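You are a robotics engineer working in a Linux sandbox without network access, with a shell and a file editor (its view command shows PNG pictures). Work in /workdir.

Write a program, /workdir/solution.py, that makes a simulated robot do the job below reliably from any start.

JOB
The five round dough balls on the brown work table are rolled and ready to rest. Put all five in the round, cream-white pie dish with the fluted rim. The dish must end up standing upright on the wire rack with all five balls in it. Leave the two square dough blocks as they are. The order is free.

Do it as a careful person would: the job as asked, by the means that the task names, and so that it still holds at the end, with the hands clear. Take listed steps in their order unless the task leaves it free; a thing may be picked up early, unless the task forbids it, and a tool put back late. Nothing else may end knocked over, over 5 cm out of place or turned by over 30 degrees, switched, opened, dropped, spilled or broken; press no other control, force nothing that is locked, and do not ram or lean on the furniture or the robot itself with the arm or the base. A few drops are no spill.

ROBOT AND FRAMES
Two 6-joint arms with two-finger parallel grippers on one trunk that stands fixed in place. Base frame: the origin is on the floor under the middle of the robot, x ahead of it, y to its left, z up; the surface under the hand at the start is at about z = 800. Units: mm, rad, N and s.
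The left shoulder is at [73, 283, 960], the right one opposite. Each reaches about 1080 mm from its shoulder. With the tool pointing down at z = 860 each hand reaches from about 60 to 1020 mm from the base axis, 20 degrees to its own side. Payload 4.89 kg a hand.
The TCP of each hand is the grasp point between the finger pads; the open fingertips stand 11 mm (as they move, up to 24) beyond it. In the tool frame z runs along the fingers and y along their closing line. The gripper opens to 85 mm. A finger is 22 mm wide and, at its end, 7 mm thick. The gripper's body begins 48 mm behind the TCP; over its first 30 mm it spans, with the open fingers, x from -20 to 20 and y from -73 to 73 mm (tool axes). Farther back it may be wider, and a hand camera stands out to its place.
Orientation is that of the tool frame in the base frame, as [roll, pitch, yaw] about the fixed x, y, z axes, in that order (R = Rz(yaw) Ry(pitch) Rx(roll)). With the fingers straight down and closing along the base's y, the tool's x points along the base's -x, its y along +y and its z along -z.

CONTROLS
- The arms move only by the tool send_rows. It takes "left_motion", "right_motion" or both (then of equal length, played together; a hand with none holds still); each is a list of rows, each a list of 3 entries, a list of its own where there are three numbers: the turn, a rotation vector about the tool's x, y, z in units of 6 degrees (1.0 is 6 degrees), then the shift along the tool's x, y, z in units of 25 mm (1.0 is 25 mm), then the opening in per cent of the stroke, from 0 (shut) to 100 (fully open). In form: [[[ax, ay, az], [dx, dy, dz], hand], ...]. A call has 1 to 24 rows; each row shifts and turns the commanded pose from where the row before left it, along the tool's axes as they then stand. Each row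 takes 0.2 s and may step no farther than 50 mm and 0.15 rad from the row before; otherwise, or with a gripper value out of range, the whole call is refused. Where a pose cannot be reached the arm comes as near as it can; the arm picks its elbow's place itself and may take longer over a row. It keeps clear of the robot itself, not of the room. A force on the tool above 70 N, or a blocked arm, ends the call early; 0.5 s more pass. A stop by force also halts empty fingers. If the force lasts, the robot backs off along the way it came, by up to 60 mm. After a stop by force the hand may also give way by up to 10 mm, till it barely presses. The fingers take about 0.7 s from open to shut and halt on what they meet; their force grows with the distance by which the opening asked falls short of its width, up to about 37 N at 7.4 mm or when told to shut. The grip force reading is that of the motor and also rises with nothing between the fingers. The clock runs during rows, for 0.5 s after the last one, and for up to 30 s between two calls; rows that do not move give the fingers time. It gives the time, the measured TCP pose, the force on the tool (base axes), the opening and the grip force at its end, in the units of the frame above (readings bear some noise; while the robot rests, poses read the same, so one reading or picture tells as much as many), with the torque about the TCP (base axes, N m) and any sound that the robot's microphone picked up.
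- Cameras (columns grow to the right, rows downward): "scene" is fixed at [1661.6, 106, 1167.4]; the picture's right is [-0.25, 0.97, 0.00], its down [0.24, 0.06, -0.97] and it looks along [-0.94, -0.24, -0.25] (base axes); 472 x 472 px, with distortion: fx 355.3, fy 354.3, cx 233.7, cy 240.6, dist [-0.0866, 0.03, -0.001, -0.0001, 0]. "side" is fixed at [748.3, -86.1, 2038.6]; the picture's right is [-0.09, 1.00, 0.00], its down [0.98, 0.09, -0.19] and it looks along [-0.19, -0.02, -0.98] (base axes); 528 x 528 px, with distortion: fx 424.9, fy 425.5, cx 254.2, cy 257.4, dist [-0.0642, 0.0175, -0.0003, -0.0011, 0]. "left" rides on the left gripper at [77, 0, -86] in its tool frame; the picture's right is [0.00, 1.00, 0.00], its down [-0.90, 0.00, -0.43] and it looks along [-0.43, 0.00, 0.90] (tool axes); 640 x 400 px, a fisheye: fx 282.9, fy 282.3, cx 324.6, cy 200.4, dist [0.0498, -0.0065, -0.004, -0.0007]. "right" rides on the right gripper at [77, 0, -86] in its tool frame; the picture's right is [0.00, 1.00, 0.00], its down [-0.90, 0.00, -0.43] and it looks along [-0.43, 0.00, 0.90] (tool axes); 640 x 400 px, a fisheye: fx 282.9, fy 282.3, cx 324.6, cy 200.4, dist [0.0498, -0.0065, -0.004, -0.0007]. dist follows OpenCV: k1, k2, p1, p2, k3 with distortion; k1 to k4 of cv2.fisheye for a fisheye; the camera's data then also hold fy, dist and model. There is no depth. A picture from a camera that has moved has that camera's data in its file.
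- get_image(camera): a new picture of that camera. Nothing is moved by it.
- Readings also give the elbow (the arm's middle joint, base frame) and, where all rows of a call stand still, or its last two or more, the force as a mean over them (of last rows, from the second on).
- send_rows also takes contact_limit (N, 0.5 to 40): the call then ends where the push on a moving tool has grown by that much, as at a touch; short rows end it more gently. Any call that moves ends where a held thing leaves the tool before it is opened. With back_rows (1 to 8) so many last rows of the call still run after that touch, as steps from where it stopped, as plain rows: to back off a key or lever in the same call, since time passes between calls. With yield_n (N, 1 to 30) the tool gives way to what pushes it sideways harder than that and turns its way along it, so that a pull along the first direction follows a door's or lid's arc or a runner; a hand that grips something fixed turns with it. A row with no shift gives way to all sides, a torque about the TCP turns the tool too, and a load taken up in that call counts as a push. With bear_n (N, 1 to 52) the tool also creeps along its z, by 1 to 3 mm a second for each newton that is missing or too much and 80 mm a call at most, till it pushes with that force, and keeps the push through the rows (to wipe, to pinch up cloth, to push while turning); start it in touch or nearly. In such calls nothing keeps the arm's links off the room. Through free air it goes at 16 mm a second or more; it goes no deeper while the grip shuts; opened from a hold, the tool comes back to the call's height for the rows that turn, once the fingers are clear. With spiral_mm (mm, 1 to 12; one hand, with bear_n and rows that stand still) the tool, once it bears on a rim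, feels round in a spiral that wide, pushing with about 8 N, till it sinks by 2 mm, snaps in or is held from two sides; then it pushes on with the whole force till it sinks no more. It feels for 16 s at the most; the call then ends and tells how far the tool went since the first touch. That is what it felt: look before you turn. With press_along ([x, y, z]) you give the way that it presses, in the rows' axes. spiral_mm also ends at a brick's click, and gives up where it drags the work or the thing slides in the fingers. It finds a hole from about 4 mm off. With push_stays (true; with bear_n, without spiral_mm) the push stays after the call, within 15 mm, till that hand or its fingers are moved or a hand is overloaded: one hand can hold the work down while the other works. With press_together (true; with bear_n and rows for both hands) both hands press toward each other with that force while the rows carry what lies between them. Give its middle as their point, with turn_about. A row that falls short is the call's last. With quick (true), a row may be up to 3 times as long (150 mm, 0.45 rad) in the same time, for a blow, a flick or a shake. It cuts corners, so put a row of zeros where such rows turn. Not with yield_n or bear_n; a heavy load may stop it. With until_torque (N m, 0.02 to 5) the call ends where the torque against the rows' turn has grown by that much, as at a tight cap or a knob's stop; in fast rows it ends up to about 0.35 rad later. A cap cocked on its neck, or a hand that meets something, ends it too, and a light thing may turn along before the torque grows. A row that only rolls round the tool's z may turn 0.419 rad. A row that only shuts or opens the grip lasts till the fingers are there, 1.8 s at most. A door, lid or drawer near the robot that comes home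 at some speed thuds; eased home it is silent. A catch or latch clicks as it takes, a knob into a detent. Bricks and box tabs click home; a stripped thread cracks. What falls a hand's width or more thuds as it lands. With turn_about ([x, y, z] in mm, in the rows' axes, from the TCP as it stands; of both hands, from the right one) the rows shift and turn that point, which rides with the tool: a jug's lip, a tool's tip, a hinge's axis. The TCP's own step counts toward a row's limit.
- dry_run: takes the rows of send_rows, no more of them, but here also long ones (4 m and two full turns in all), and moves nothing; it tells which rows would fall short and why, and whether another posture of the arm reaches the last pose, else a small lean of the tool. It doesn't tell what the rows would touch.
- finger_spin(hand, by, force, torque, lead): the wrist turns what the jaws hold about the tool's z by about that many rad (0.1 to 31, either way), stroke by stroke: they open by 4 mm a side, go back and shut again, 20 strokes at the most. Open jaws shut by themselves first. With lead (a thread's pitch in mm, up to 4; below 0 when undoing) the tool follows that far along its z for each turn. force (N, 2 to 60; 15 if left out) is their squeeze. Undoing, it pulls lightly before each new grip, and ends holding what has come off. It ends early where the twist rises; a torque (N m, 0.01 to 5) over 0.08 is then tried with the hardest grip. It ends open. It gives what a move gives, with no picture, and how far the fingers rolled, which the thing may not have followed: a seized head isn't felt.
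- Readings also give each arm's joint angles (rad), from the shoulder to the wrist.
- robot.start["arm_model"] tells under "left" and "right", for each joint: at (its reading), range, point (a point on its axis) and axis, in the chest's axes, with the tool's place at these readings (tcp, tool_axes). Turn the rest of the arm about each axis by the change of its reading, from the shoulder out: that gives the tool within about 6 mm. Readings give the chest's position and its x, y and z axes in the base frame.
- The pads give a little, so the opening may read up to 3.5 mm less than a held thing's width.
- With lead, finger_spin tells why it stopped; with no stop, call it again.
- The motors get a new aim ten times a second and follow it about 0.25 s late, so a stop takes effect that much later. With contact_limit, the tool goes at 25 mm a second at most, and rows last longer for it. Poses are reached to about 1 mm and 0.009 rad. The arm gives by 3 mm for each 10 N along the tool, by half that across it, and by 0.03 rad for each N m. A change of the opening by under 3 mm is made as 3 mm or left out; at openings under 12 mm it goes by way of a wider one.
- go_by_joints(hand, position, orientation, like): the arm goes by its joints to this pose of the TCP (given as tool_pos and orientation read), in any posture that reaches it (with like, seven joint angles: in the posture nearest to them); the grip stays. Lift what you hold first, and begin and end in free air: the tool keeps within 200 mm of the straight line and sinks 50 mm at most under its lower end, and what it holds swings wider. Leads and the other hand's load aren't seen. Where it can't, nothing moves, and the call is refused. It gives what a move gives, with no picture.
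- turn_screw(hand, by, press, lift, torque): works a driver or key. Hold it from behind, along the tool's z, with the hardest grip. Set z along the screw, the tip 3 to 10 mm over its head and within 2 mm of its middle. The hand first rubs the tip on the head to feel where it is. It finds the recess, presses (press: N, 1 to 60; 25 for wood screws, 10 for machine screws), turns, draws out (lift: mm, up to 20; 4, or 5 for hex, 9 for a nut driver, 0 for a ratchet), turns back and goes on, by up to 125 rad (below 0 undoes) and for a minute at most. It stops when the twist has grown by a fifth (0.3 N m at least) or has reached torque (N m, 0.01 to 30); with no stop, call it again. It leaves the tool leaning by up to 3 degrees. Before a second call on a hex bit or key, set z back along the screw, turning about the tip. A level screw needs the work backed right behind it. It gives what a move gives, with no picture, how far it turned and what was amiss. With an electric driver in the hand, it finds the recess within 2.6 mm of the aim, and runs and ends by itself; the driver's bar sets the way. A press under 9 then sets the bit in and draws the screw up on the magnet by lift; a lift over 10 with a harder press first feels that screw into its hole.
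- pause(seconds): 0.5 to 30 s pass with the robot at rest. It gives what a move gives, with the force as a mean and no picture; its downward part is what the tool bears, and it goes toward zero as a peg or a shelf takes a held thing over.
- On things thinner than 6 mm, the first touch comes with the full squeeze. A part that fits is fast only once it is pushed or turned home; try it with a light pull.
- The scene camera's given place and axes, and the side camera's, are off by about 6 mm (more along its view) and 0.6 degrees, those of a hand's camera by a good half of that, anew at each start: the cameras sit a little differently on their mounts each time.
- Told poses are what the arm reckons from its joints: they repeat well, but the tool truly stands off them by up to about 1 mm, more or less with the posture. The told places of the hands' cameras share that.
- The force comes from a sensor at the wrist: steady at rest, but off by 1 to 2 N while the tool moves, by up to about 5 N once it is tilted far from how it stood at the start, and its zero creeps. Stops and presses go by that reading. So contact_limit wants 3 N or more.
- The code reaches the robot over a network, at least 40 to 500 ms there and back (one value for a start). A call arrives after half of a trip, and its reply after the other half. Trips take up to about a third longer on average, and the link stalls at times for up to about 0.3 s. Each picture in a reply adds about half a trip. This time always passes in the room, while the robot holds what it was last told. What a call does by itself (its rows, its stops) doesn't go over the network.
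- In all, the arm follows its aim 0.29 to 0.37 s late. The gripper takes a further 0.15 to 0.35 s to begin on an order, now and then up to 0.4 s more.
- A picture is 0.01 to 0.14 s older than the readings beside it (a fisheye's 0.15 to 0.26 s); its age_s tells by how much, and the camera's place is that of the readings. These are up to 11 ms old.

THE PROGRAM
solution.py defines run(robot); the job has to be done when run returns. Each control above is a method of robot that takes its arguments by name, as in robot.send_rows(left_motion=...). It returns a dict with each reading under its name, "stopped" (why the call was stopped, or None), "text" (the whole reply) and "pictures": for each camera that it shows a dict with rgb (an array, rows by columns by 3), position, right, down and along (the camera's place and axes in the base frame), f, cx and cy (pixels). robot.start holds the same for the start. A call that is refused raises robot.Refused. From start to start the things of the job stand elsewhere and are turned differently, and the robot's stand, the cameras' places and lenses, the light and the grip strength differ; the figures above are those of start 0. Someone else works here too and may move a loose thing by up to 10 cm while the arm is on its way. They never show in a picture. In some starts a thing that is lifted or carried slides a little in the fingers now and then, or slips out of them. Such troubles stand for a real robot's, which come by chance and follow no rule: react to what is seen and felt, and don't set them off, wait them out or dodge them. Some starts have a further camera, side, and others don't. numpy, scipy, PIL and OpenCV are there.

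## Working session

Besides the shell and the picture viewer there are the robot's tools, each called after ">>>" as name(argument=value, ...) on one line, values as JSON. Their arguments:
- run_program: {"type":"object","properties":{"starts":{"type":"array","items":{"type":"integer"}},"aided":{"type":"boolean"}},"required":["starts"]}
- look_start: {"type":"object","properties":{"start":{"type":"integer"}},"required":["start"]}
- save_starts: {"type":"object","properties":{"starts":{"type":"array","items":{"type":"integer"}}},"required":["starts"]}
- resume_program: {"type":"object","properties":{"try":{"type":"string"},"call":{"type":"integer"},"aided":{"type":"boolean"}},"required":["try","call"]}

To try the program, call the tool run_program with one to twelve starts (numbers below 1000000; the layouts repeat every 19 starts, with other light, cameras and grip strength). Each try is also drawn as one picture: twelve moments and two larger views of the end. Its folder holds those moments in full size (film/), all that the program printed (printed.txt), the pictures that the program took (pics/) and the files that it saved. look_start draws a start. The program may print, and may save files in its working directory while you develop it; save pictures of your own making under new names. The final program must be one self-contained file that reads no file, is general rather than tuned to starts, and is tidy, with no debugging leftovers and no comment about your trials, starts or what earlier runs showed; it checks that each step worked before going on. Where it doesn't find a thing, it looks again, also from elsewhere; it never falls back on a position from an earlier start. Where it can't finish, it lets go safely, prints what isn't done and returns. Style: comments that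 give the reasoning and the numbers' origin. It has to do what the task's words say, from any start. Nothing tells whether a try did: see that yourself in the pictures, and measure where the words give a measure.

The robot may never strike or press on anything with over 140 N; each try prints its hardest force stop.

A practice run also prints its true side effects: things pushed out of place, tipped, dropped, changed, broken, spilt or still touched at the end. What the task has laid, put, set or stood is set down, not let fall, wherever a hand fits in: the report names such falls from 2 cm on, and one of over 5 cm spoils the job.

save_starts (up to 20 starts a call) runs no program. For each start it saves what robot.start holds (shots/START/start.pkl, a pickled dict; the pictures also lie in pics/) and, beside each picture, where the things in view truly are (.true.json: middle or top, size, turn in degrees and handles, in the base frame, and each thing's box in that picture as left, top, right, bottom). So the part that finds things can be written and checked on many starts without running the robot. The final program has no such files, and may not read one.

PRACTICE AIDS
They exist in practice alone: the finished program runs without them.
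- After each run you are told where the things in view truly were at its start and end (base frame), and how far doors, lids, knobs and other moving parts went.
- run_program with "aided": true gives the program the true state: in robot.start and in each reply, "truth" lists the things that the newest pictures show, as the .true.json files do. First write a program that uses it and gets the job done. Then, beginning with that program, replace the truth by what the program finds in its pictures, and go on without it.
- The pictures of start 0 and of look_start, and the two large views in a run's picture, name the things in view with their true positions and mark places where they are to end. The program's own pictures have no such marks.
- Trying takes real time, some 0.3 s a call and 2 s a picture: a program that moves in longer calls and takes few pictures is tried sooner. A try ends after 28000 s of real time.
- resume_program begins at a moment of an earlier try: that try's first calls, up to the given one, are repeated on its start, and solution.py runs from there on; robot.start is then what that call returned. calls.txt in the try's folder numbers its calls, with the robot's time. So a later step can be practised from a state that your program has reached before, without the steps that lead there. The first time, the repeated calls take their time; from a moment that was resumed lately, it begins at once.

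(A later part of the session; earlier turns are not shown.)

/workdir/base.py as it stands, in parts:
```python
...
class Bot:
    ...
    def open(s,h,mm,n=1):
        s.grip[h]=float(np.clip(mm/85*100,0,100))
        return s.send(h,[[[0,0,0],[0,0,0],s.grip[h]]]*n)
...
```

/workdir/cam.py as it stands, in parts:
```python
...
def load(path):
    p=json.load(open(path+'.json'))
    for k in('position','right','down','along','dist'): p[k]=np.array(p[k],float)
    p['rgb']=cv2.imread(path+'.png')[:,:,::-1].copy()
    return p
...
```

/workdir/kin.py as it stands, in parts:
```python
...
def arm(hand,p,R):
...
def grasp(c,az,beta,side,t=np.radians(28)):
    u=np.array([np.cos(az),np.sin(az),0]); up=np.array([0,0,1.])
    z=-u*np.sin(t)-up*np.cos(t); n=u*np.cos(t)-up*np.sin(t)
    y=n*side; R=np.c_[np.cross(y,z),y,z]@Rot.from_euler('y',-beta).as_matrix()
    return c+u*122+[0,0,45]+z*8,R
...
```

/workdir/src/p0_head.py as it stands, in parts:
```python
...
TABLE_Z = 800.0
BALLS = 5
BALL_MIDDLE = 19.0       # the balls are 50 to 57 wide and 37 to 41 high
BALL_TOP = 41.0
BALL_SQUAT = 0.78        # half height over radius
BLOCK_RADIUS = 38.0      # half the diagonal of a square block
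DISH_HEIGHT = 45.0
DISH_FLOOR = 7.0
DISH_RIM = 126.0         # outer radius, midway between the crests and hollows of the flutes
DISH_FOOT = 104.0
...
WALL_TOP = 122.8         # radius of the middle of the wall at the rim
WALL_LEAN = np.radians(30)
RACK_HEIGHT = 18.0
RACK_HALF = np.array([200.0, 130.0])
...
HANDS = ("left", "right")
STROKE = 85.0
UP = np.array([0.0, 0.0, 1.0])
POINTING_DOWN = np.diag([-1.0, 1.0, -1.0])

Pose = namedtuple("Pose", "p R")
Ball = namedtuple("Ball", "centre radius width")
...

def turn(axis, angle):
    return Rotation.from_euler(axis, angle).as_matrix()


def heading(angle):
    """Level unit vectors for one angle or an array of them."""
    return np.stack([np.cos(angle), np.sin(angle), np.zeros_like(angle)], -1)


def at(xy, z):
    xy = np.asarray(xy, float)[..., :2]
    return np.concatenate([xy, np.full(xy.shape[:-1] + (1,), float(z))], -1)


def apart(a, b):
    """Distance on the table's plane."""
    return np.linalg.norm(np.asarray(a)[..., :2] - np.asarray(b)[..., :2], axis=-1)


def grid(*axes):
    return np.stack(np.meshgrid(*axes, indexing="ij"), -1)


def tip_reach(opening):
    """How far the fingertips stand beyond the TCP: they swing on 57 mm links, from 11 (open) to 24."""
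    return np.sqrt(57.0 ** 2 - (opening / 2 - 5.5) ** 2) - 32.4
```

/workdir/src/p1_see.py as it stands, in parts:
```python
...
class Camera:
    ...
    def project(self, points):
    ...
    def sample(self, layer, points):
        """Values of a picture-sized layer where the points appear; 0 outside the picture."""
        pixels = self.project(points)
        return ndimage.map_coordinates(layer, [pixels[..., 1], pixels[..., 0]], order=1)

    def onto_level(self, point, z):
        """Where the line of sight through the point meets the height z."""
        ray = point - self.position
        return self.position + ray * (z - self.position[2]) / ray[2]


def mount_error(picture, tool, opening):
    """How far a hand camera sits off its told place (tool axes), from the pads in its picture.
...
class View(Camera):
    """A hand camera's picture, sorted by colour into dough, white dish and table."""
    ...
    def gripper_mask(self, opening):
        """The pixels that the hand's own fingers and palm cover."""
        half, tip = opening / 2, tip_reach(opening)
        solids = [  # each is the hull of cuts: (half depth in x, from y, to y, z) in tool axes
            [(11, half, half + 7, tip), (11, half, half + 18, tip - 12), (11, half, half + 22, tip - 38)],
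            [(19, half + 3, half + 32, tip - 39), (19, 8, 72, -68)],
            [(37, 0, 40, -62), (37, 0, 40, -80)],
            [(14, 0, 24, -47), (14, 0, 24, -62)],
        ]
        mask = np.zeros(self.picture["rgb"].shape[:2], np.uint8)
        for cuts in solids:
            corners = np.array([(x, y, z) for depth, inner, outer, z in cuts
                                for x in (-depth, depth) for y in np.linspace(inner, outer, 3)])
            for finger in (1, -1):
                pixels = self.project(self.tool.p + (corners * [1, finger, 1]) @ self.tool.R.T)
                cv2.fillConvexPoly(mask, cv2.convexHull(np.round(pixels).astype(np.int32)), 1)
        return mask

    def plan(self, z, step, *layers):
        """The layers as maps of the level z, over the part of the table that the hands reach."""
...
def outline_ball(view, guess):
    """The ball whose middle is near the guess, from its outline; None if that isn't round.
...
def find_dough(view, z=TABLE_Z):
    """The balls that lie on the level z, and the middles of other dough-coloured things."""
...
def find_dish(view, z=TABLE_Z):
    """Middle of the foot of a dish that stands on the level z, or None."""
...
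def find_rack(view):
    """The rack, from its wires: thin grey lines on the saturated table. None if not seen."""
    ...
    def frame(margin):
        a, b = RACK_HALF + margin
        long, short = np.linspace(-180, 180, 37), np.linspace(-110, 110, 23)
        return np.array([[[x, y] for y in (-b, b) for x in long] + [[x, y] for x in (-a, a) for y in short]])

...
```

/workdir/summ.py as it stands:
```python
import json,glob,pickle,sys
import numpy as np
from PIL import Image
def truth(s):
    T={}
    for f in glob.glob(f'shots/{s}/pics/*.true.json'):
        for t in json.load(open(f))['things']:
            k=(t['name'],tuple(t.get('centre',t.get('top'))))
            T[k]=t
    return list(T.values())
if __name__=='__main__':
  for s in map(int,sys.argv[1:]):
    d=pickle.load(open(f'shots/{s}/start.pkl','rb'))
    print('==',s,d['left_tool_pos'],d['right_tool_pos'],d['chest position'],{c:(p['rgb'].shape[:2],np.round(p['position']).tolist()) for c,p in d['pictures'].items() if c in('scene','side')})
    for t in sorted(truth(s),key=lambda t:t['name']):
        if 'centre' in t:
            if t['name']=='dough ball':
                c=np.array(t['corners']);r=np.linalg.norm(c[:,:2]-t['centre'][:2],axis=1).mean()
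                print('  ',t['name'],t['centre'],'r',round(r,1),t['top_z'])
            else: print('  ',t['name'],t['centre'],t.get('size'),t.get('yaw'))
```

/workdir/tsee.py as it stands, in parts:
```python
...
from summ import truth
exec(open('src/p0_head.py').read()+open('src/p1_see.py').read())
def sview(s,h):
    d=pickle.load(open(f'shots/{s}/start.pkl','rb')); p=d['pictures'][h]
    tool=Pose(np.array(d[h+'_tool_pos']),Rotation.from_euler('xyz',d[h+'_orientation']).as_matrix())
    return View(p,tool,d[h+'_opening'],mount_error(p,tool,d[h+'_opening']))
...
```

```bash
cd /workdir && python3 - <<'E'
from summ import truth
import numpy as np
for s in range(19):
    T=truth(s)+[]
    b=sorted([t['centre'] for t in T if t['name']=='dough ball'],key=lambda c:c[1])[0]
    sh=(b[0]-603,b[1]+45)
    r=[t for t in T if t['name']=='rack'][0]
    d=[t for t in T if t['name']=='pie dish' and 'centre' in t][0]
    print(s,'shift',sh,'dish',d['centre'][:2],'rack',r['top'][:2],r['yaw'],[(t['name'],t['centre'],t.get('size')) for t in T if 'centre' in t and t['centre'][1]<-450 and 'rack' not in t['name']])
E
```

```text
0 shift (0.0, 0.0) dish [377.0, -13.0] rack [877.0, -204.0] 148.0 []
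1 shift (50.0, 0.0) dish [423.0, -62.0] rack [834.0, -277.0] -174.0 []
2 shift (50.0, 50.0) dish [420.0, 23.0] rack [822.0, -286.0] -162.0 []
3 shift (0.0, 0.0) dish [385.0, -19.0] rack [767.0, -282.0] -27.0 []
4 shift (100.0, 0.0) dish [454.0, -83.0] rack [870.0, -443.0] 90.0 []
5 shift (0.0, 0.0) dish [395.0, -60.0] rack [879.0, -266.0] -141.0 []
6 shift (50.0, -50.0) dish [449.0, -64.0] rack [904.0, -389.0] -8.0 []
7 shift (50.0, 50.0) dish [441.0, 20.0] rack [898.0, -228.0] 22.0 []
8 shift (50.0, 0.0) dish [450.0, -84.0] rack [898.0, -279.0] 170.0 []
9 shift (0.0, 0.0) dish [386.0, -14.0] rack [856.0, -328.0] 150.0 []
10 shift (50.0, 0.0) dish [417.0, -71.0] rack [947.0, -277.0] 3.0 []
11 shift (0.0, 0.0) dish [387.0, -54.0] rack [856.0, -282.0] 122.0 []
12 shift (50.0, 0.0) dish [474.0, -55.0] rack [912.0, -285.0] -8.0 []
13 shift (50.0, 0.0) dish [412.0, -104.0] rack [914.0, -289.0] 109.0 []
14 shift (0.0, 0.0) dish [420.0, -82.0] rack [874.0, -324.0] 89.0 []
15 shift (50.0, -50.0) dish [412.0, -60.0] rack [768.0, -380.0] 6.0 []
16 shift (0.0, -50.0) dish [350.0, -140.0] rack [714.0, -291.0] -177.0 []
17 shift (50.0, 50.0) dish [442.0, -15.0] rack [945.0, -141.0] -87.0 []
18 shift (50.0, 0.0) dish [438.0, -64.0] rack [846.0, -323.0] 168.0 []
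```

```bash
cd /workdir && python3 - <<'E'
from PIL import Image
import os
ims=[]
for s in (4,6,23,25,14,33,10,29,2,21):
    f=f'shots/{s}/pics/000_side.png'
    if os.path.exists(f): ims.append(Image.open(f).convert('RGB').resize((600,600))); print(s)
W=Image.new('RGB',(1800,1200))
for i,m in enumerate(ims[:6]): W.paste(m,(i%3*600,i//3*600))
W.save('v/a.png')
E
```

```text
4
6
23
25
14
33
10
29
2
21
```

View /workdir/v/a.png

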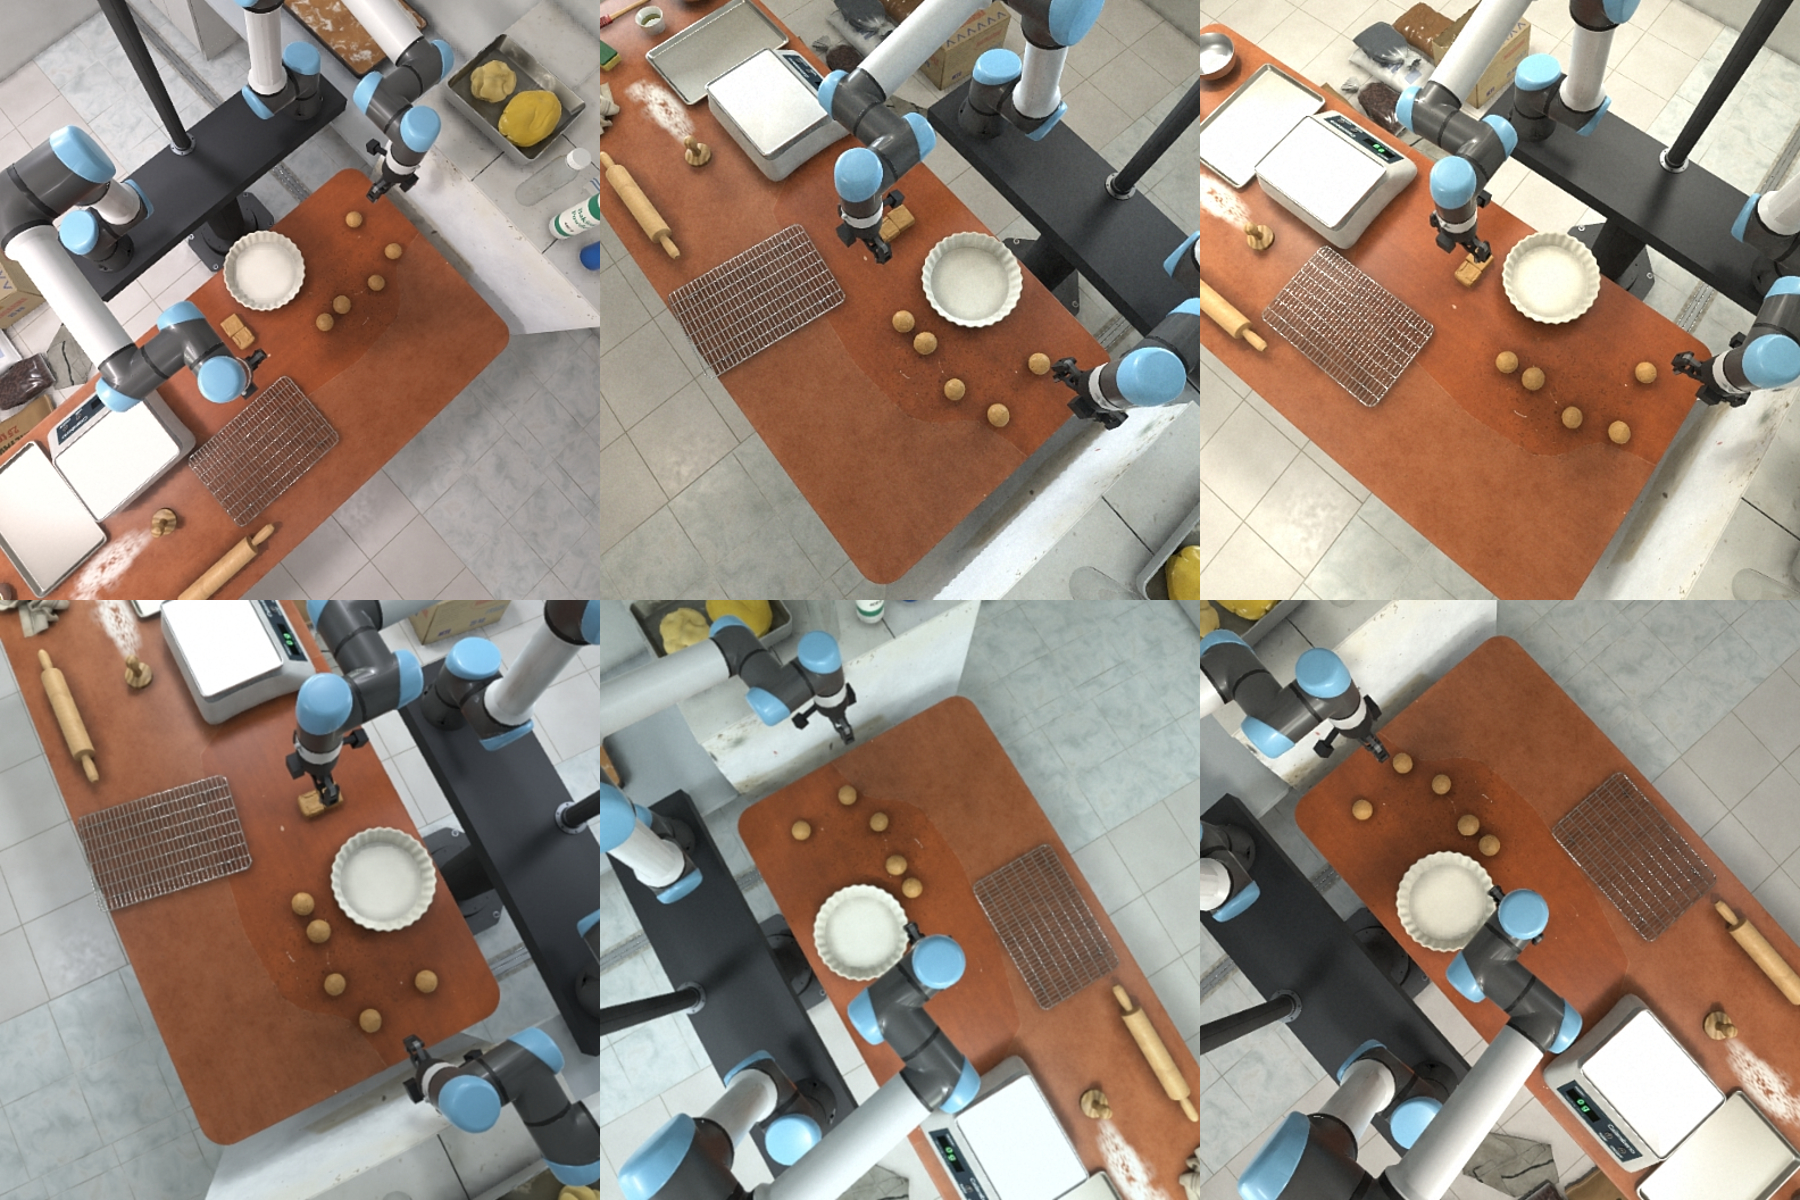

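```bash
cd /workdir && python3 - <<'E'
from tsee import *
out=[]
for s,h in((0,'right'),(9,'left')):
    v=sview(s,h)
    ys=np.arange(-100,100,.25); zs=np.arange(-70,25,.25)
    G=grid(zs,ys); P=np.stack([np.full(G.shape[:2],11.),G[...,1],G[...,0]],-1)
    px=v.project(v.tool.p+P@v.tool.R.T).astype(np.float32)
    im=cv2.remap(v.picture['rgb'][:,:,::-1].copy(),px,None,cv2.INTER_CUBIC)
    im=(255*(im/255.)**.6).astype(np.uint8)
    for y in range(-100,100,10): cv2.line(im,(int((y+100)*4),0),(int((y+100)*4),8),(0,255,255)); cv2.putText(im,str(y),(int((y+100)*4)-8,20),0,.35,(0,255,255))
    for z in range(-70,25,10): cv2.line(im,(0,(z+70)*4),(800,(z+70)*4),(0,160,160)); cv2.putText(im,str(z),(390,(z+70)*4),0,.4,(0,255,255))
    out.append(im)
cv2.imwrite('v/a.png',cv2.resize(np.vstack(out),None,fx=1.6,fy=1.6))
E
```

```text
(no output)
```

View /workdir/v/a.png

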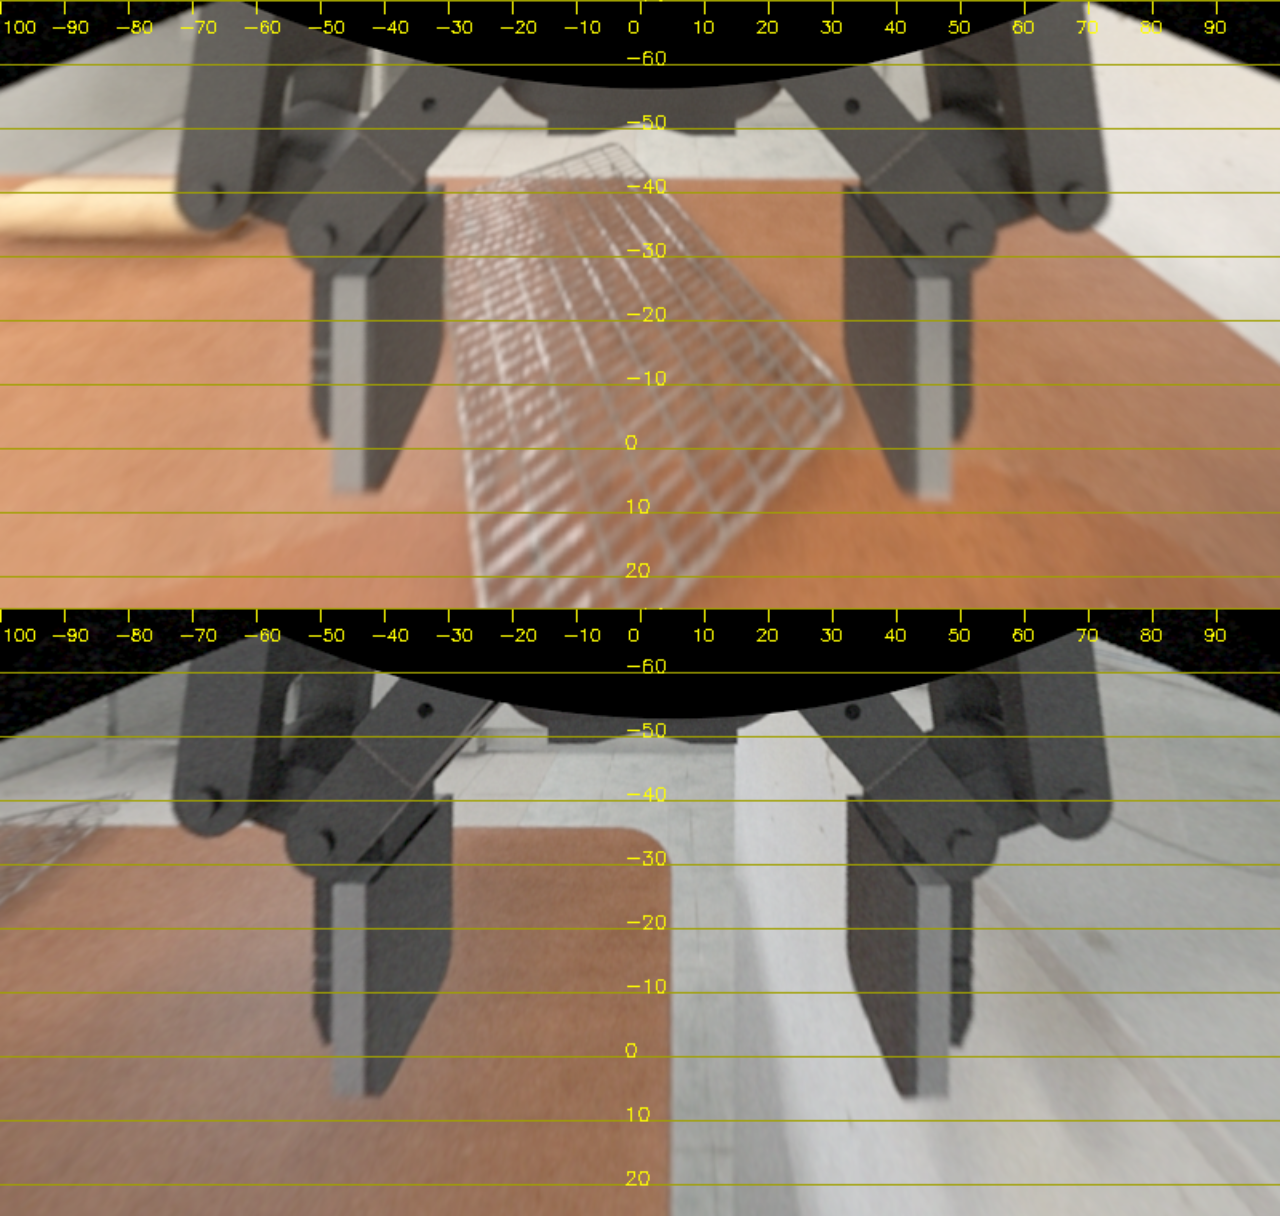

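```bash
cd /workdir && python3 - <<'E'
s=open('src/p1_see.py').read()
s=s.replace("""            [(11, half, half + 7, tip), (11, half, half + 18, tip - 12), (11, half, half + 22, tip - 38)],
            [(19, half + 3, half + 32, tip - 39), (19, 8, 72, -68)],
""","""            [(11, half, half + 7, tip - 1), (11, half, half + 10, tip - 10), (11, half, half + 10, tip - 38)],
            [(17, half, half + 11, tip - 40), (14, half + 22, half + 30, tip - 44), (17, 8, 48 + half / 2, -68)],
""")
open('src/p1_see.py','w').write(s)
E
cat > src/p2_plan.py <<'E'


# ---------------------------------------------------------------- planning

class Table:
    """Where the things were last seen. The dish is given by the middle of its foot."""

    def __init__(self):
        self.dish = None
        self.rack = None
        self.balls = []
        self.blocks = []

    def in_dish(self, point):
        return self.dish is not None and apart(point, self.dish) < DISH_FOOT

    def within_rack(self, points):
        """How far inside the rack's frame the points lie; negative outside."""
        local = (points[..., :2] - self.rack.xy) @ turn("z", self.rack.yaw)[:2, :2]
        return (RACK_HALF - abs(local)).min(-1)

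    def support(self, point):
        """Height of the surface on which a ball at this point lies."""
        if self.in_dish(point):
            return self.dish[2] + DISH_FLOOR
        return TABLE_Z + RACK_HEIGHT * (self.rack is not None and self.within_rack(point) > 0)

    def clearance(self, points, but=None, dish=True):
        """Least distance from the points to any known thing but the one given, up to 30."""
        height = points[:, 2] - TABLE_Z
        gaps = [np.linalg.norm((points - ball.centre) / [1, 1, BALL_SQUAT], axis=1) - ball.radius
                for ball in self.balls if ball is not but]
        gaps += [np.maximum(apart(points, block) - BLOCK_RADIUS, height - BLOCK_HEIGHT) for block in self.blocks]
        if self.rack is not None:
            gaps.append(np.maximum(-self.within_rack(points), height - RACK_HEIGHT))
        if dish and self.dish is not None:
            # In a cut through the dish the wall is a line down from the rim, 10 thick with its flutes.
            cut = np.c_[apart(points, self.dish) - WALL_TOP, points[:, 2] - self.dish[2] - DISH_HEIGHT]
            down = -np.array([np.sin(WALL_LEAN), np.cos(WALL_LEAN)])
            gaps.append(np.linalg.norm(cut - np.maximum(cut @ down, 0)[:, None] * down, axis=1) - 5)
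        return np.min(gaps, initial=30.0)


def hand_outline(pose, opening):
    """Points on the outside of the fingers, the knuckles, the palm and the camera."""
    half, tip = opening / 2, tip_reach(opening)
    fingers = [(x, finger * (half + out), tip - back) for finger in (1, -1) for x in (-11, 0, 11)
               for out, back in ((0, 0), (7, 0), (13, 10), (13, 24), (14, 38), (32, 45))]
    palm = grid([-20, 20], [-60, -30, 0, 30, 60], [-48]).reshape(-1, 3)
    camera = grid([57, 77, 100], [-25, 0, 25], [-82]).reshape(-1, 3)
    return pose.p + np.vstack([fingers, palm, camera]) @ pose.R.T


def spare_reach(hand, pose):
    """By how much the arm could stretch beyond this pose; the lengths are those of arm_model."""
    wrist = pose.p - 242 * pose.R[:, 2] - ARM_BASE[hand]
    # The wrist is set 134 off the arm's plane, toward the robot's middle.
    swing = bearing(wrist) + np.sign(ARM_BASE[hand][1]) * np.arcsin(134 / max(apart(wrist, [0, 0]), 134))
    link = np.cross(pose.R[:, 2], heading(swing + np.pi / 2))
    forearm = wrist - 100 * link / np.linalg.norm(link)
    return 816 - np.hypot(forearm @ heading(swing), forearm[2])


def leaning(yaw, lean):
    """Fingers down, tipped forward about their closing line so that both stay equally high."""
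    return turn("z", yaw) @ turn("y", -lean) @ POINTING_DOWN


def backed(pose, distance):
    return Pose(pose.p - distance * pose.R[:, 2], pose.R)


def raised(pose, height):
    return Pose(pose.p + height * UP, pose.R)


def around_ball(centre, R):
    """The hand round a ball: 8 above its middle, which keeps the fingertips 3 to 5 off the surface."""
    return Pose(centre - R[:, 2] * 8 / -R[2, 2], R)


def plan_pick(table, ball):
    """The right hand's pose round the ball: in reach, clear of its neighbours, and upright if it can."""
    outward = bearing(ball.centre - ARM_BASE["right"])
    options = []
    for lean in np.radians([0, 10, 20, 28, 35, 40]):
        for twist in np.radians(np.arange(-80, 81, 10)):
            pose = around_ball(ball.centre, leaning(outward + twist, lean))
            if min(spare_reach("right", pose), spare_reach("right", raised(pose, 60))) > SPARE_REACH:
                gap = table.clearance(hand_outline(pose, ball.width + BALL_PLAY), but=ball)
                options.append((min(gap, 12) - 8 * lean - 2 * abs(twist), lean, pose))
    if not options:
        raise Setback("a ball lies out of reach")
    return max(options, key=lambda option: option[0])[1:]


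def plan_place(table, ball, lean):
    """A free spot in the dish and the hand's orientation there.

    One ball goes in the middle and four round it, which leaves room for the fingers between
    them, also for those that carry the dish later. Other spots serve if a ball has shifted.
    """
    middle = table.dish + (DISH_FLOOR + BALL_MIDDLE) * UP
    outward = bearing(middle - ARM_BASE["right"])
    spots = [(middle, 4.0)] + [(middle + RING * heading(angle), -np.cos(4 * (angle - GRIP_SIDE)))
                               for angle in GRIP_SIDE + np.radians(np.arange(0, 360, 15))]
    options = []
    for spot, liking in spots:
        room = min([apart(spot, other.centre) - other.radius - ball.radius for other in table.balls] + [6])
        for tilt in {lean, min(lean, np.radians(20)), min(lean, np.radians(10))} if room > -3 else ():
            for twist in np.radians(np.arange(-80, 81, 16)):
                R = leaning(outward + twist, tilt)
                gap = table.clearance(hand_outline(around_ball(spot, R), ball.width + BALL_RELEASE))
                options.append((2 * room + min(gap, 10) + liking - 6 * (lean - tilt) - abs(twist) / 2, spot, R))
    if not options:
        raise Setback("there is no free spot in the dish")
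    return max(options, key=lambda option: option[0])[1:]


def on_wall(hand, dish, side, lean):
    """A hand astride the dish's wall, with the pads flat on it and their middle 15 below the rim.

    The left hand is at the azimuth side and the right hand opposite. The lean tips the hand
    in the plane of the wall, away from the robot, which adds reach.
    """
    outward = heading(side if hand == "left" else side - np.pi)
    down = -outward * np.sin(WALL_LEAN) - UP * np.cos(WALL_LEAN)
    closing = np.cross(down, np.cross(heading(side), UP)) * -1
    R = np.c_[np.cross(closing, down), closing, down] @ turn("y", -lean)
    return Pose(dish + WALL_TOP * outward + DISH_HEIGHT * UP + 15 * down - 8 * R[:, 2], R)


def plan_set_down(table, leans):
    """Where on the rack the dish goes, and the left hand's side there: as central as both arms reach."""
    options = []
    for along, across in grid(np.arange(-84, 85, 12), [-12, 0, 12]).reshape(-1, 2):
        spot = at(table.rack.xy, TABLE_Z + RACK_HEIGHT) + turn("z", table.rack.yaw) @ [along, across, 0]
        for side in np.radians(np.arange(90, 146, 6)):
            spare = min(spare_reach(hand, raised(on_wall(hand, spot, side, leans[hand]), 20)) for hand in HANDS)
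            options.append((min(spare, 35) + 4 * min(spare - SPARE_REACH, 0) - 0.5 * abs(along) - abs(across)
                            - 3 * side, spare, spot, side))
    return max(options, key=lambda option: option[0])


def plan_lift(table, leans):
    """The left hand's side of the dish where it stands: the fingers must miss balls and blocks."""
    def score(side):
        poses = {hand: on_wall(hand, table.dish, side, leans[hand]) for hand in HANDS}
        gap = min(table.clearance(hand_outline(pose, WALL_OPENING), dish=False) for pose in poses.values())
        spare = min(spare_reach(hand, pose) for hand, pose in poses.items())
        return min(gap, 8) + min(spare - SPARE_REACH, 0) - 4 * abs(side - GRIP_SIDE)

    return max(np.radians(np.arange(55, 146, 3)), key=score)
E
python3 - <<'E'
s=open('/workdir/src/p0_head.py').read()
s=s.replace("BLOCK_RADIUS = 38.0      # half the diagonal of a square block\n","BLOCK_RADIUS = 38.0      # half the diagonal of a square block\nBLOCK_HEIGHT = 24.0\n")
s=s.replace('''STROKE = 85.0
''','''ARM_BASE = {"left": np.array([60.0, 420.0, 960.0]), "right": np.array([60.0, -420.0, 960.0])}
STROKE = 85.0
''')
s=s.replace('''Pose = namedtuple''','''# The handling.
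SPARE_REACH = 12.0       # keeps the elbow bent by 0.35 rad
BALL_PLAY = 18.0         # opening beyond a ball's width to go round it
BALL_SQUEEZE = 7.0       # opening short of its width: dough is soft and weighs 0.7 N
BALL_RELEASE = 6.0
RING = 64.0              # from the middle ball to the four round it: leaves 10 between and at the wall
GRIP_SIDE = np.radians(85)  # azimuth from the dish's middle at which the left hand best takes it
WALL_OPENING = 26.0      # 10 to spare on either side of the wall

Pose = namedtuple''')
s=s.replace('''def turn(axis''','''class Setback(Exception):
    """A step didn't work; the table is looked over again before anything else is tried."""


def turn(axis''')
s=s.replace('''def at(xy''','''def bearing(vector):
    return np.arctan2(vector[1], vector[0])


def at(xy''')
open('/workdir/src/p0_head.py','w').write(s)
E
cat > src/p3_arms.py <<'E'


# ---------------------------------------------------------------- moving

def between(start, goal, share):
    """A pose on the straight way. Turns go by way of pointing down, never round the wrist's limit."""
    first, last = (Rotation.from_matrix(pose.R @ POINTING_DOWN).as_rotvec() for pose in (start, goal))
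    return Pose(start.p + share * (goal.p - start.p),
                Rotation.from_rotvec(first + share * (last - first)).as_matrix() @ POINTING_DOWN)


class Arms:
    """Both arms, moved to poses in the base frame.

    Rows are steps from the commanded pose, not from the measured one, which gives under load.
    So the commanded pose is reckoned along in aim, and taken anew from the readings after a stop.
    """

    def __init__(self, robot):
        self.robot = robot
        self.reading = robot.start
        self.aim = {hand: self.pose(hand) for hand in HANDS}
        self.opening = dict.fromkeys(HANDS, STROKE)
        self.mount = {hand: mount_error(robot.start["pictures"][hand], self.pose(hand), self.gap(hand))
                      for hand in HANDS}

    def pose(self, hand):
        return Pose(np.array(self.reading[f"{hand}_tool_pos"], float),
                    Rotation.from_euler("xyz", self.reading[f"{hand}_orientation"]).as_matrix())

    def gap(self, hand):
        return float(self.reading[f"{hand}_opening"])

    def force(self, hand):
        return np.array(self.reading[f"{hand}_force"], float)

    def send(self, paths, **guards):
        """Play one pose a row for each hand in paths; tells why the call was stopped, or None."""
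        motions = {}
        for hand, path in paths.items():
            motions[f"{hand}_motion"] = [
                [(Rotation.from_matrix(a.R.T @ b.R).as_rotvec(degrees=True) / 6).tolist(),
                 (a.R.T @ (b.p - a.p) / 25).tolist(), 100 * self.opening[hand] / STROKE]
                for a, b in zip([self.aim[hand]] + path, path)]
        self.reading = self.robot.send_rows(**motions, **guards)
        stopped = self.reading["stopped"]
        if not stopped and any(np.linalg.norm(self.pose(hand).p - path[-1].p) > 15 for hand, path in paths.items()):
            stopped = "an arm fell short"
        for hand, path in paths.items():
            self.aim[hand] = self.pose(hand) if stopped else path[-1]
        return stopped

    def follow(self, way, speed, **guards):
        """Go along way(share), which gives each hand's pose, easing in and out; speed is the peak in mm/s."""
        marks = [way(share) for share in np.linspace(0, 1, 21)]
        # A turn counts as a move on a 300 mm arm, so that 225 mm/s keeps both limits of a row.
        length = 20 * max(max(np.linalg.norm(b[hand].p - a[hand].p),
                              300 * Rotation.from_matrix(a[hand].R.T @ b[hand].R).magnitude())
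                          for a, b in zip(marks, marks[1:]) for hand in a)
        rows = max(np.ceil(1.5 * length / (0.2 * speed)), 2)
        calls = int(np.ceil(rows / 24))
        phase = np.linspace(0, 1, int(np.ceil(rows / calls)) + 1)[1:]
        for call in range(calls):
            poses = [way((call + share) / calls) for share in phase ** 2 * (3 - 2 * phase)]
            stopped = self.send({hand: [pose[hand] for pose in poses] for hand in poses[0]}, **guards)
            if stopped:
                return stopped
        return None

    def try_move(self, speed=220, guards=(), **goals):
        starts = dict(self.aim)
        return self.follow(lambda share: {hand: between(starts[hand], goal, share) for hand, goal in goals.items()},
                           speed, **dict(guards))

    def move(self, speed=220, guards=(), **goals):
        stopped = self.try_move(speed, guards, **goals)
        if stopped:
            raise Setback(f"a move was stopped: {stopped}")

    def grip(self, **openings):
        """Set the openings; the rows outlast the gripper's delay of up to 0.75 s."""
        self.opening.update({hand: float(np.clip(opening, 0, STROKE)) for hand, opening in openings.items()})
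        return self.send({hand: [self.aim[hand]] * 4 for hand in openings})

    def look(self, hand):
        picture = self.robot.get_image(camera=hand)["pictures"][hand]
        if self.mount[hand] is None:
            self.mount[hand] = mount_error(picture, self.pose(hand), self.gap(hand))
        mount = np.zeros(3) if self.mount[hand] is None else self.mount[hand]
        return View(picture, self.pose(hand), self.gap(hand), mount)
E
cat > src/p4_job.py <<'E'


# ---------------------------------------------------------------- the job

def overhead(x, y, z, lean=0):
    return Pose(np.array([x, y, z], float), leaning(0.0, np.radians(lean)))


# A hand camera has a free view from 15 degrees behind it to 35 ahead, and far to either side.
TABLE_VIEWS = [overhead(450, 40, 1220), overhead(620, 60, 1180), overhead(400, -120, 1240),
               overhead(480, 160, 1100), overhead(700, -200, 1200), overhead(760, 40, 1100, 15)]
RACK_VIEWS = [overhead(690, -290, 1240, 5), overhead(800, -240, 1200, 12), overhead(620, -380, 1260),
              overhead(700, -60, 1200, 10)]
# Above the right arm's work, with the forearm over everything on the counter to the left.
LEFT_REST = overhead(350, 300, 1240)
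CLEAR_Z = 930.0          # at this height a hand passes over all that it works with


class Job:
    def __init__(self, robot):
        self.arms = Arms(robot)
        self.table = Table()

    def travel(self, **goals):
        """Bring empty hands to their goals, first rising clear if they are low."""
        low = {hand: raised(self.arms.aim[hand], 900 - self.arms.aim[hand].p[2])
               for hand in goals if self.arms.aim[hand].p[2] < 885}
        if low:
            self.arms.move(**low)
        self.arms.move(**goals)

    def take_in(self, view):
        """Bring the table up to date with what a view shows."""
        table = self.table
        dish = find_dish(view)
        if dish is not None:
            table.dish = dish
        balls, others = find_dough(view)
        balls = [ball._replace(centre=view.onto_level(ball.centre, table.support(ball.centre) + BALL_MIDDLE))
                 for ball in balls if ball.centre[1] > -520]
        # What should be in plain sight and isn't there any more has been moved.
        def remains(point):
            return view.sample(view.seen, point[None])[0] < 0.99 or view.sample(view.dough, point[None])[0] > 0
        table.balls = balls + [old for old in table.balls
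                               if remains(old.centre) and all(apart(old.centre, new.centre) > 35 for new in balls)]
        others = [point for point in others if not table.in_dish(point)]
        table.blocks = others + [old for old in table.blocks
                                 if remains(old) and all(apart(old, new) > 35 for new in others)]
        table.blocks = [block for block in table.blocks if all(apart(block, ball.centre) > 35 for ball in table.balls)]
        return dish is not None

    def survey(self):
        """Look from one place after another until the dish and all five balls are found."""
        table = self.table
        table.dish, table.balls = None, []
        self.arms.opening["right"] = STROKE
        for pose in TABLE_VIEWS:
            self.travel(right=pose)
            self.take_in(self.arms.look("right"))
            if table.dish is not None and len(table.balls) >= BALLS:
                return
        raise Setback(f"only {len(table.balls)} balls are to be seen" if table.dish is not None
                      else "the dish is not to be seen")

    def locate_rack(self):
        """A rack that is partly out of sight can fit wrongly, so two views have to agree."""
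        found = []
        for pose in RACK_VIEWS:
            self.travel(right=pose)
            rack = find_rack(self.arms.look("right"))
            if rack is not None:
                if any(apart(rack.xy, other.xy) < 15 and abs(np.sin(rack.yaw - other.yaw)) < 0.1 for other in found):
                    self.table.rack = rack
                    return
                found.append(rack)
        raise Setback("the rack is not to be seen")

    def pick(self, ball):
        """Take up the ball; gives it as last measured, and the hand's lean."""
        arms, table = self.arms, self.table
        for _ in range(4):
            lean, pose = plan_pick(table, ball)
            arms.opening["right"] = min(ball.width + BALL_PLAY, STROKE)
            self.travel(right=backed(pose, 80))
            self.take_in(arms.look("right"))
            expected = ball.centre
            ball = min(table.balls, key=lambda seen: apart(seen.centre, expected))
            if table.in_dish(ball.centre) or apart(ball.centre, expected) > 125:
                raise Setback("a ball is no longer where it was")
            if apart(ball.centre, expected) < 10:
                break
        else:
            raise Setback("a ball doesn't stay in one place")

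        pose = around_ball(ball.centre, pose.R)
        arms.move(right=pose, speed=90)
        close = outline_ball(arms.look("right"), ball.centre)
        if close is None or np.linalg.norm(close.centre - ball.centre) > 7:
            raise Setback("the ball isn't between the fingers")
        print("close", np.round(close.centre - ball.centre, 1), round(close.radius, 1), round(close.width, 1), round(ball.radius, 1), round(ball.width, 1))
        arms.grip(right=ball.width - BALL_SQUEEZE)
        table.balls = [other for other in table.balls if other is not ball]
        return ball, lean, pose.R.T @ (ball.centre - pose.p)

    def held(self, view, hold):
        """Where the ball sits in the fingers (tool axes)."""
        ball = outline_ball(view, view.tool.p + view.tool.R @ hold)
        print("held", ball and (np.round(view.tool.R.T @ (ball.centre - view.tool.p) - hold, 1), round(ball.radius, 1)))
        return hold

    def fetch(self, ball):
        arms, table = self.arms, self.table
        ball, lean, hold = self.pick(ball)
        carry_z = table.dish[2] + DISH_FLOOR + BALL_TOP + 7 + BALL_MIDDLE
        arms.move(right=raised(arms.aim["right"], carry_z - ball.centre[2]), speed=100)
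        self.held(arms.look("right"), hold)
        for _ in range(4):
            spot, R = plan_place(table, ball, lean)
            dish = table.dish
            arms.move(right=Pose(at(spot, carry_z) - R @ hold, R), speed=160)
            view = arms.look("right")
            self.held(view, hold)
            found = find_dish(view)
            print("dish", found if found is None else np.round(found - dish, 1))
            if found is None or apart(found, dish) < 5:
                break
            table.dish = found
        arms.move(right=Pose(spot + UP - R @ hold, R), speed=70)
        arms.grip(right=ball.width + BALL_RELEASE)
        arms.move(right=raised(arms.aim["right"], 70), speed=120)

    def carry_dish(self):
        arms, table = self.arms, self.table
        plans = []
        for left, right in ((10, 10), (15, 25), (25, 30), (30, 30)):
            leans = dict(left=np.radians(left), right=np.radians(right))
            score, *plan = plan_set_down(table, leans)
            plans.append((score - 0.2 * (left + right), leans, *plan))
        _, leans, spare, spot, last_side = max(plans, key=lambda plan: plan[0])
        side = plan_lift(table, leans)
        print("plan", {h: round(np.degrees(v)) for h, v in leans.items()}, round(spare), np.round(spot), np.round(np.degrees([side, last_side])))
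        arms.opening.update(left=WALL_OPENING, right=WALL_OPENING)
        poses = {hand: on_wall(hand, table.dish, side, leans[hand]) for hand in HANDS}
        self.travel(**{hand: raised(backed(pose, 70), 60) for hand, pose in poses.items()})
        arms.move(**{hand: backed(pose, 70) for hand, pose in poses.items()})
        seen = {hand: find_dish(arms.look(hand)) for hand in HANDS}
        print("seen", table.dish, seen)
        poses = {hand: on_wall(hand, table.dish if seen[hand] is None else seen[hand], side, leans[hand]) for hand in HANDS}
        arms.move(**{hand: backed(pose, 40) for hand, pose in poses.items()})
        arms.move(speed=35, guards=dict(contact_limit=8), **poses)
        arms.grip(left=0, right=0)
        arms.move(speed=30, **{hand: raised(pose, 40) for hand, pose in poses.items()})
        start, grips = table.dish + 40 * UP, dict(arms.aim)

        def way(share):
            R = turn("z", share * (last_side - side))
            middle = start + share * (at(spot, start[2]) - start)
            return {hand: Pose(middle + R @ (pose.p - start), R @ pose.R) for hand, pose in grips.items()}

        stopped = arms.follow(way, 100)
        for hand in HANDS:
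            arms.look(hand)
        arms.move(speed=20, **{hand: raised(pose, spot[2] - start[2]) for hand, pose in arms.aim.items()})
        arms.grip(left=WALL_OPENING, right=WALL_OPENING)
        arms.move(speed=60, **{hand: backed(pose, 70) for hand, pose in arms.aim.items()})
        self.travel(left=raised(backed(arms.aim["left"], 60), 80), right=raised(backed(arms.aim["right"], 60), 80))
        self.travel(left=LEFT_REST)
        arms.opening["right"] = STROKE
        self.travel(right=overhead(spot[0] - 120, spot[1], 1150))
        arms.look("right")

    def run(self):
        table = self.table
        self.travel(left=LEFT_REST)
        self.locate_rack()
        for _ in range(12):
            try:
                self.survey()
                loose = [ball for ball in table.balls if not table.in_dish(ball.centre)]
                if not loose:
                    break
                self.fetch(min(loose, key=lambda ball: apart(ball.centre, table.dish)))
            except Setback as setback:
                print(setback)
                self.arms.grip(right=max(self.arms.gap("right"), 66))
        self.locate_rack()
        self.carry_dish()


def run(robot):
    Job(robot).run()
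E
cat > src/debug.py <<'E'


class _Spy:
    """Practice only: logs calls and the truth."""
    def __init__(s, r):
        s.r, s.start, s.Refused, s.known, s.job, s.n = r, r.start, r.Refused, {}, None, 0
        s.note(r.start)
    def note(s, rep):
        for t in rep.get('truth', []):
            if 'centre' not in t or t['name'] not in ('dough ball', 'dough block', 'pie dish', 'cooling rack'): continue
            k = s.known.setdefault(t['name'], [])
            c = np.array(t['centre'])
            if not k or min(np.linalg.norm(c - o) for o in k) > 2.5:
                k.append(c); print('      truth', t['name'], t['centre'], t.get('yaw'), t.get('tilt'))
    def send_rows(s, **kw):
        rep = s.r.send_rows(**kw); s.n += 1
        f = lambda v, d=0: ' '.join(f'{x:.{d}f}' for x in v)
        print(f"   [{s.n}] t={rep['clock']:.1f}", *[f"{h[0].upper()} n{len(kw[h+'_motion'])} p({f(rep[h+'_tool_pos'],1)}) F({f(rep[h+'_force'],1)}) T({f(rep[h+'_wrist_torque'],2)}) o{rep[h+'_opening']} g{rep[h+'_grasp_force']}" for h in HANDS if h+'_motion' in kw], 'STOP '+str(rep['stopped']) if rep['stopped'] else '')
        if rep['stopped']: print('      text:', rep['text'][:400].replace('\n', ' | '))
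        s.note(rep); return rep
    def get_image(s, **kw):
        rep = s.r.get_image(**kw); s.n += 1
        a = s.job.arms; h = kw['camera']
        if h in HANDS:
            p = a.pose(h)
            print(f'   [{s.n}] pic', h, 'aim err', np.round(p.p - a.aim[h].p, 1), round(Rotation.from_matrix(p.R.T @ a.aim[h].R).magnitude(), 4))
            import pickle
            pickle.dump(dict(picture=rep['pictures'][h], p=p.p, R=p.R, opening=a.gap(h), mount=a.mount[h], truth=rep.get('truth')), open(f'view{s.n:03d}_{h}.pkl', 'wb'))
        s.note(rep); return rep
    def pause(s, **kw):
        rep = s.r.pause(**kw); s.n += 1; return rep


def run(robot):
    spy = _Spy(robot)
    spy.job = Job(spy)
    spy.job.run()
E
cat > mk.sh <<'E'
#!/bin/bash
cd /workdir
cat src/p0_head.py src/p1_see.py src/p2_plan.py src/p3_arms.py src/p4_job.py > final.py
if [ "$1" = final ]; then cp final.py solution.py; else cat final.py src/debug.py > solution.py; fi
python3 -c "import solution"
E
chmod +x mk.sh; ./mk.sh; python3 - <<'E'
import sys; sys.path.insert(0,'/workdir')
from solution import *
import kin
for hand,s,az in(('left',1,1.5),('right',-1,1.5-np.pi)):
    p=on_wall(hand,np.array([400,0,800.]),1.5,0.3); q=kin.grasp(np.array([400,0,800.]),az,0.3,s,np.radians(30))
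    print(np.round(p.p),np.round(q[0]),np.abs(p.R-q[1]).max(),spare_reach(hand,p),kin.arm(hand,*p)[0])
print(np.round(leaning(0.,.3),2))
print([round(spare_reach('right',p)) for p in TABLE_VIEWS+RACK_VIEWS],spare_reach('left',LEFT_REST))
E
```

```text
[406. 119. 839.] [408. 118. 838.] 0.0 596.9850480367066 596.9850480367066
[ 389. -119.  839.] [ 392. -118.  838.] 1.1102230246251565e-16 617.9223152549245 617.9223152549245
[[-0.96  0.    0.3 ]
 [ 0.    1.    0.  ]
 [-0.3   0.   -0.96]]
[116, 39, 197, 102, 75, 53, 94, 61, 115, 70] 262.5856431932883
```

>>> run_program(starts=[0], aided=true)

```text
start 0: the program ran to its end; ended at 188 s after 104 calls; force stops 0; side effects: none; picture: runs/006_start0/film.png
truly, at the start (base frame, mm): dough ball middle [603.0, -45.0, 820.0]; pie dish top [377.0, -13.0, 807.0], turned -72.0 degrees; dough ball middle [597.0, 33.0, 820.0]; dough ball middle [616.0, 165.0, 818.0]; dough ball middle [577.0, 279.0, 819.0]; dough ball middle [413.0, 254.0, 819.0]; pie dish middle [377.0, -13.0, 822.0], turned -72.0 degrees; rack top [877.0, -204.0, 818.0], turned 148.0 degrees; clear bottle middle [710.0, 570.0, 1164.0], turned -90.0 degrees; dough block middle [472.0, -269.0, 811.0]; dough block middle [418.0, -272.0, 811.0]; baking powder bottle middle [835.0, 575.0, 1169.0], turned 0.0 degrees; steel dough pan middle [490.0, 735.0, 1085.0], turned -88.0 degrees; cooling rack middle [877.0, -204.0, 809.0], turned 148.0 degrees
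truly, at the end (base frame, mm): dough ball middle [835.0, -250.0, 845.0]; pie dish top [880.0, -205.0, 825.0], turned -67.0 degrees; dough ball middle [878.0, -204.0, 845.0]; dough ball middle [830.0, -159.0, 843.0]; dough ball middle [921.0, -249.0, 844.0]; dough ball middle [926.0, -160.0, 844.0]; pie dish middle [880.0, -205.0, 840.0], turned -67.0 degrees; rack top [877.0, -204.0, 818.0], turned 148.0 degrees; cooling rack middle [877.0, -204.0, 809.0], turned 148.0 degrees; dough block middle [472.0, -269.0, 811.0]
 864.0] None None
      truth dough ball [414.0, -62.0, 865.0] None None
      truth dough ball [427.0, 27.0, 866.0] None None
      truth pie dish [377.0, -15.0, 862.0] -72.0 1
   [94] t=166.6 L n21 p(627.7 10.4 875.6) F(0.7 9.9 -8.3) T(0.76 0.25 0.34) o6.8 g37.1 R n21 p(618.8 -231.9 876.0) F(-1.2 -7.7 -5.2) T(-0.80 -0.23 -0.64) o6.4 g36.6 
      truth dough ball [582.0, -153.0, 866.0] None None
      truth dough ball [627.0, -109.0, 866.0] None None
      truth dough ball [580.0, -62.0, 863.0] None None
      truth dough ball [667.0, -156.0, 865.0] None None
      truth dough ball [676.0, -67.0, 865.0] None None
      truth pie dish [629.0, -110.0, 862.0] -70.0 1
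   [95] t=171.8 L n21 p(874.1 -84.9 874.9) F(0.3 7.5 -9.0) T(0.73 0.30 0.20) o6.8 g36.7 R n21 p(875.2 -327.4 874.9) F(-0.4 -5.0 -4.8) T(-0.75 -0.24 -0.63) o6.4 g37.1 
      truth dough ball [835.0, -250.0, 865.0] None None
      truth dough ball [878.0, -204.0, 865.0] None None
      truth dough ball [830.0, -159.0, 863.0] None None
      truth dough ball [920.0, -249.0, 864.0] None None
      truth dough ball [926.0, -160.0, 864.0] None None
      truth pie dish [880.0, -205.0, 861.0] -67.0 1
   [96] pic left aim err [ 0.5  2.2 -3.9] 0.0394
   [97] pic right aim err [ 0.4 -3.  -3.9] 0.034
   [98] t=174.6 L n9 p(874.0 -84.5 854.5) F(0.9 6.5 -5.0) T(0.76 0.45 0.28) o6.8 g36.8 R n9 p(875.5 -327.1 855.0) F(0.1 -3.7 -1.5) T(-0.74 0.18 -0.61) o6.4 g36.5 
      truth dough ball [836.0, -250.0, 845.0] None None
      truth dough ball [878.0, -204.0, 845.0] None None
      truth dough ball [830.0, -159.0, 843.0] None None
      truth dough ball [921.0, -249.0, 844.0] None None
      truth dough ball [926.0, -159.0, 844.0] None None
      truth pie dish [880.0, -205.0, 841.0] -67.0 0
   [99] t=176.5 L n4 p(874.5 -87.4 857.8) F(1.5 1.8 -0.6) T(-0.22 0.22 -0.11) o26.4 g0.2 R n4 p(874.9 -325.0 856.3) F(-1.1 0.1 0.5) T(-0.04 -0.15 -0.09) o26.0 g0.1 
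   [100] t=179.1 L n9 p(862.7 -53.3 916.9) F(1.0 1.7 -1.1) T(-0.23 0.14 -0.08) o26.4 g0.0 R n9 p(863.1 -359.2 915.6) F(-1.0 0.5 0.2) T(-0.06 -0.14 -0.11) o26.0 g0.0 
   [101] t=180.8 L n5 p(851.5 -22.8 1048.6) F(1.2 2.1 -0.8) T(-0.27 0.18 -0.10) o26.4 g0.0 R n5 p(852.3 -388.9 1046.7) F(-0.8 0.2 0.1) T(-0.02 -0.12 -0.07) o26.0 g0.1 
   [102] t=185.9 L n22 p(350.1 300.4 1240.0) F(0.2 0.5 0.0) T(-0.06 0.02 -0.02) o26.4 g0.1 
   [103] t=188.3 R n8 p(755.7 -206.6 1149.3) F(0.2 -0.2 -0.2) T(0.02 0.02 0.01) o85.1 g0.1 
   [104] pic right aim err [ 0.7 -0.3 -0.7] 0.0036
```

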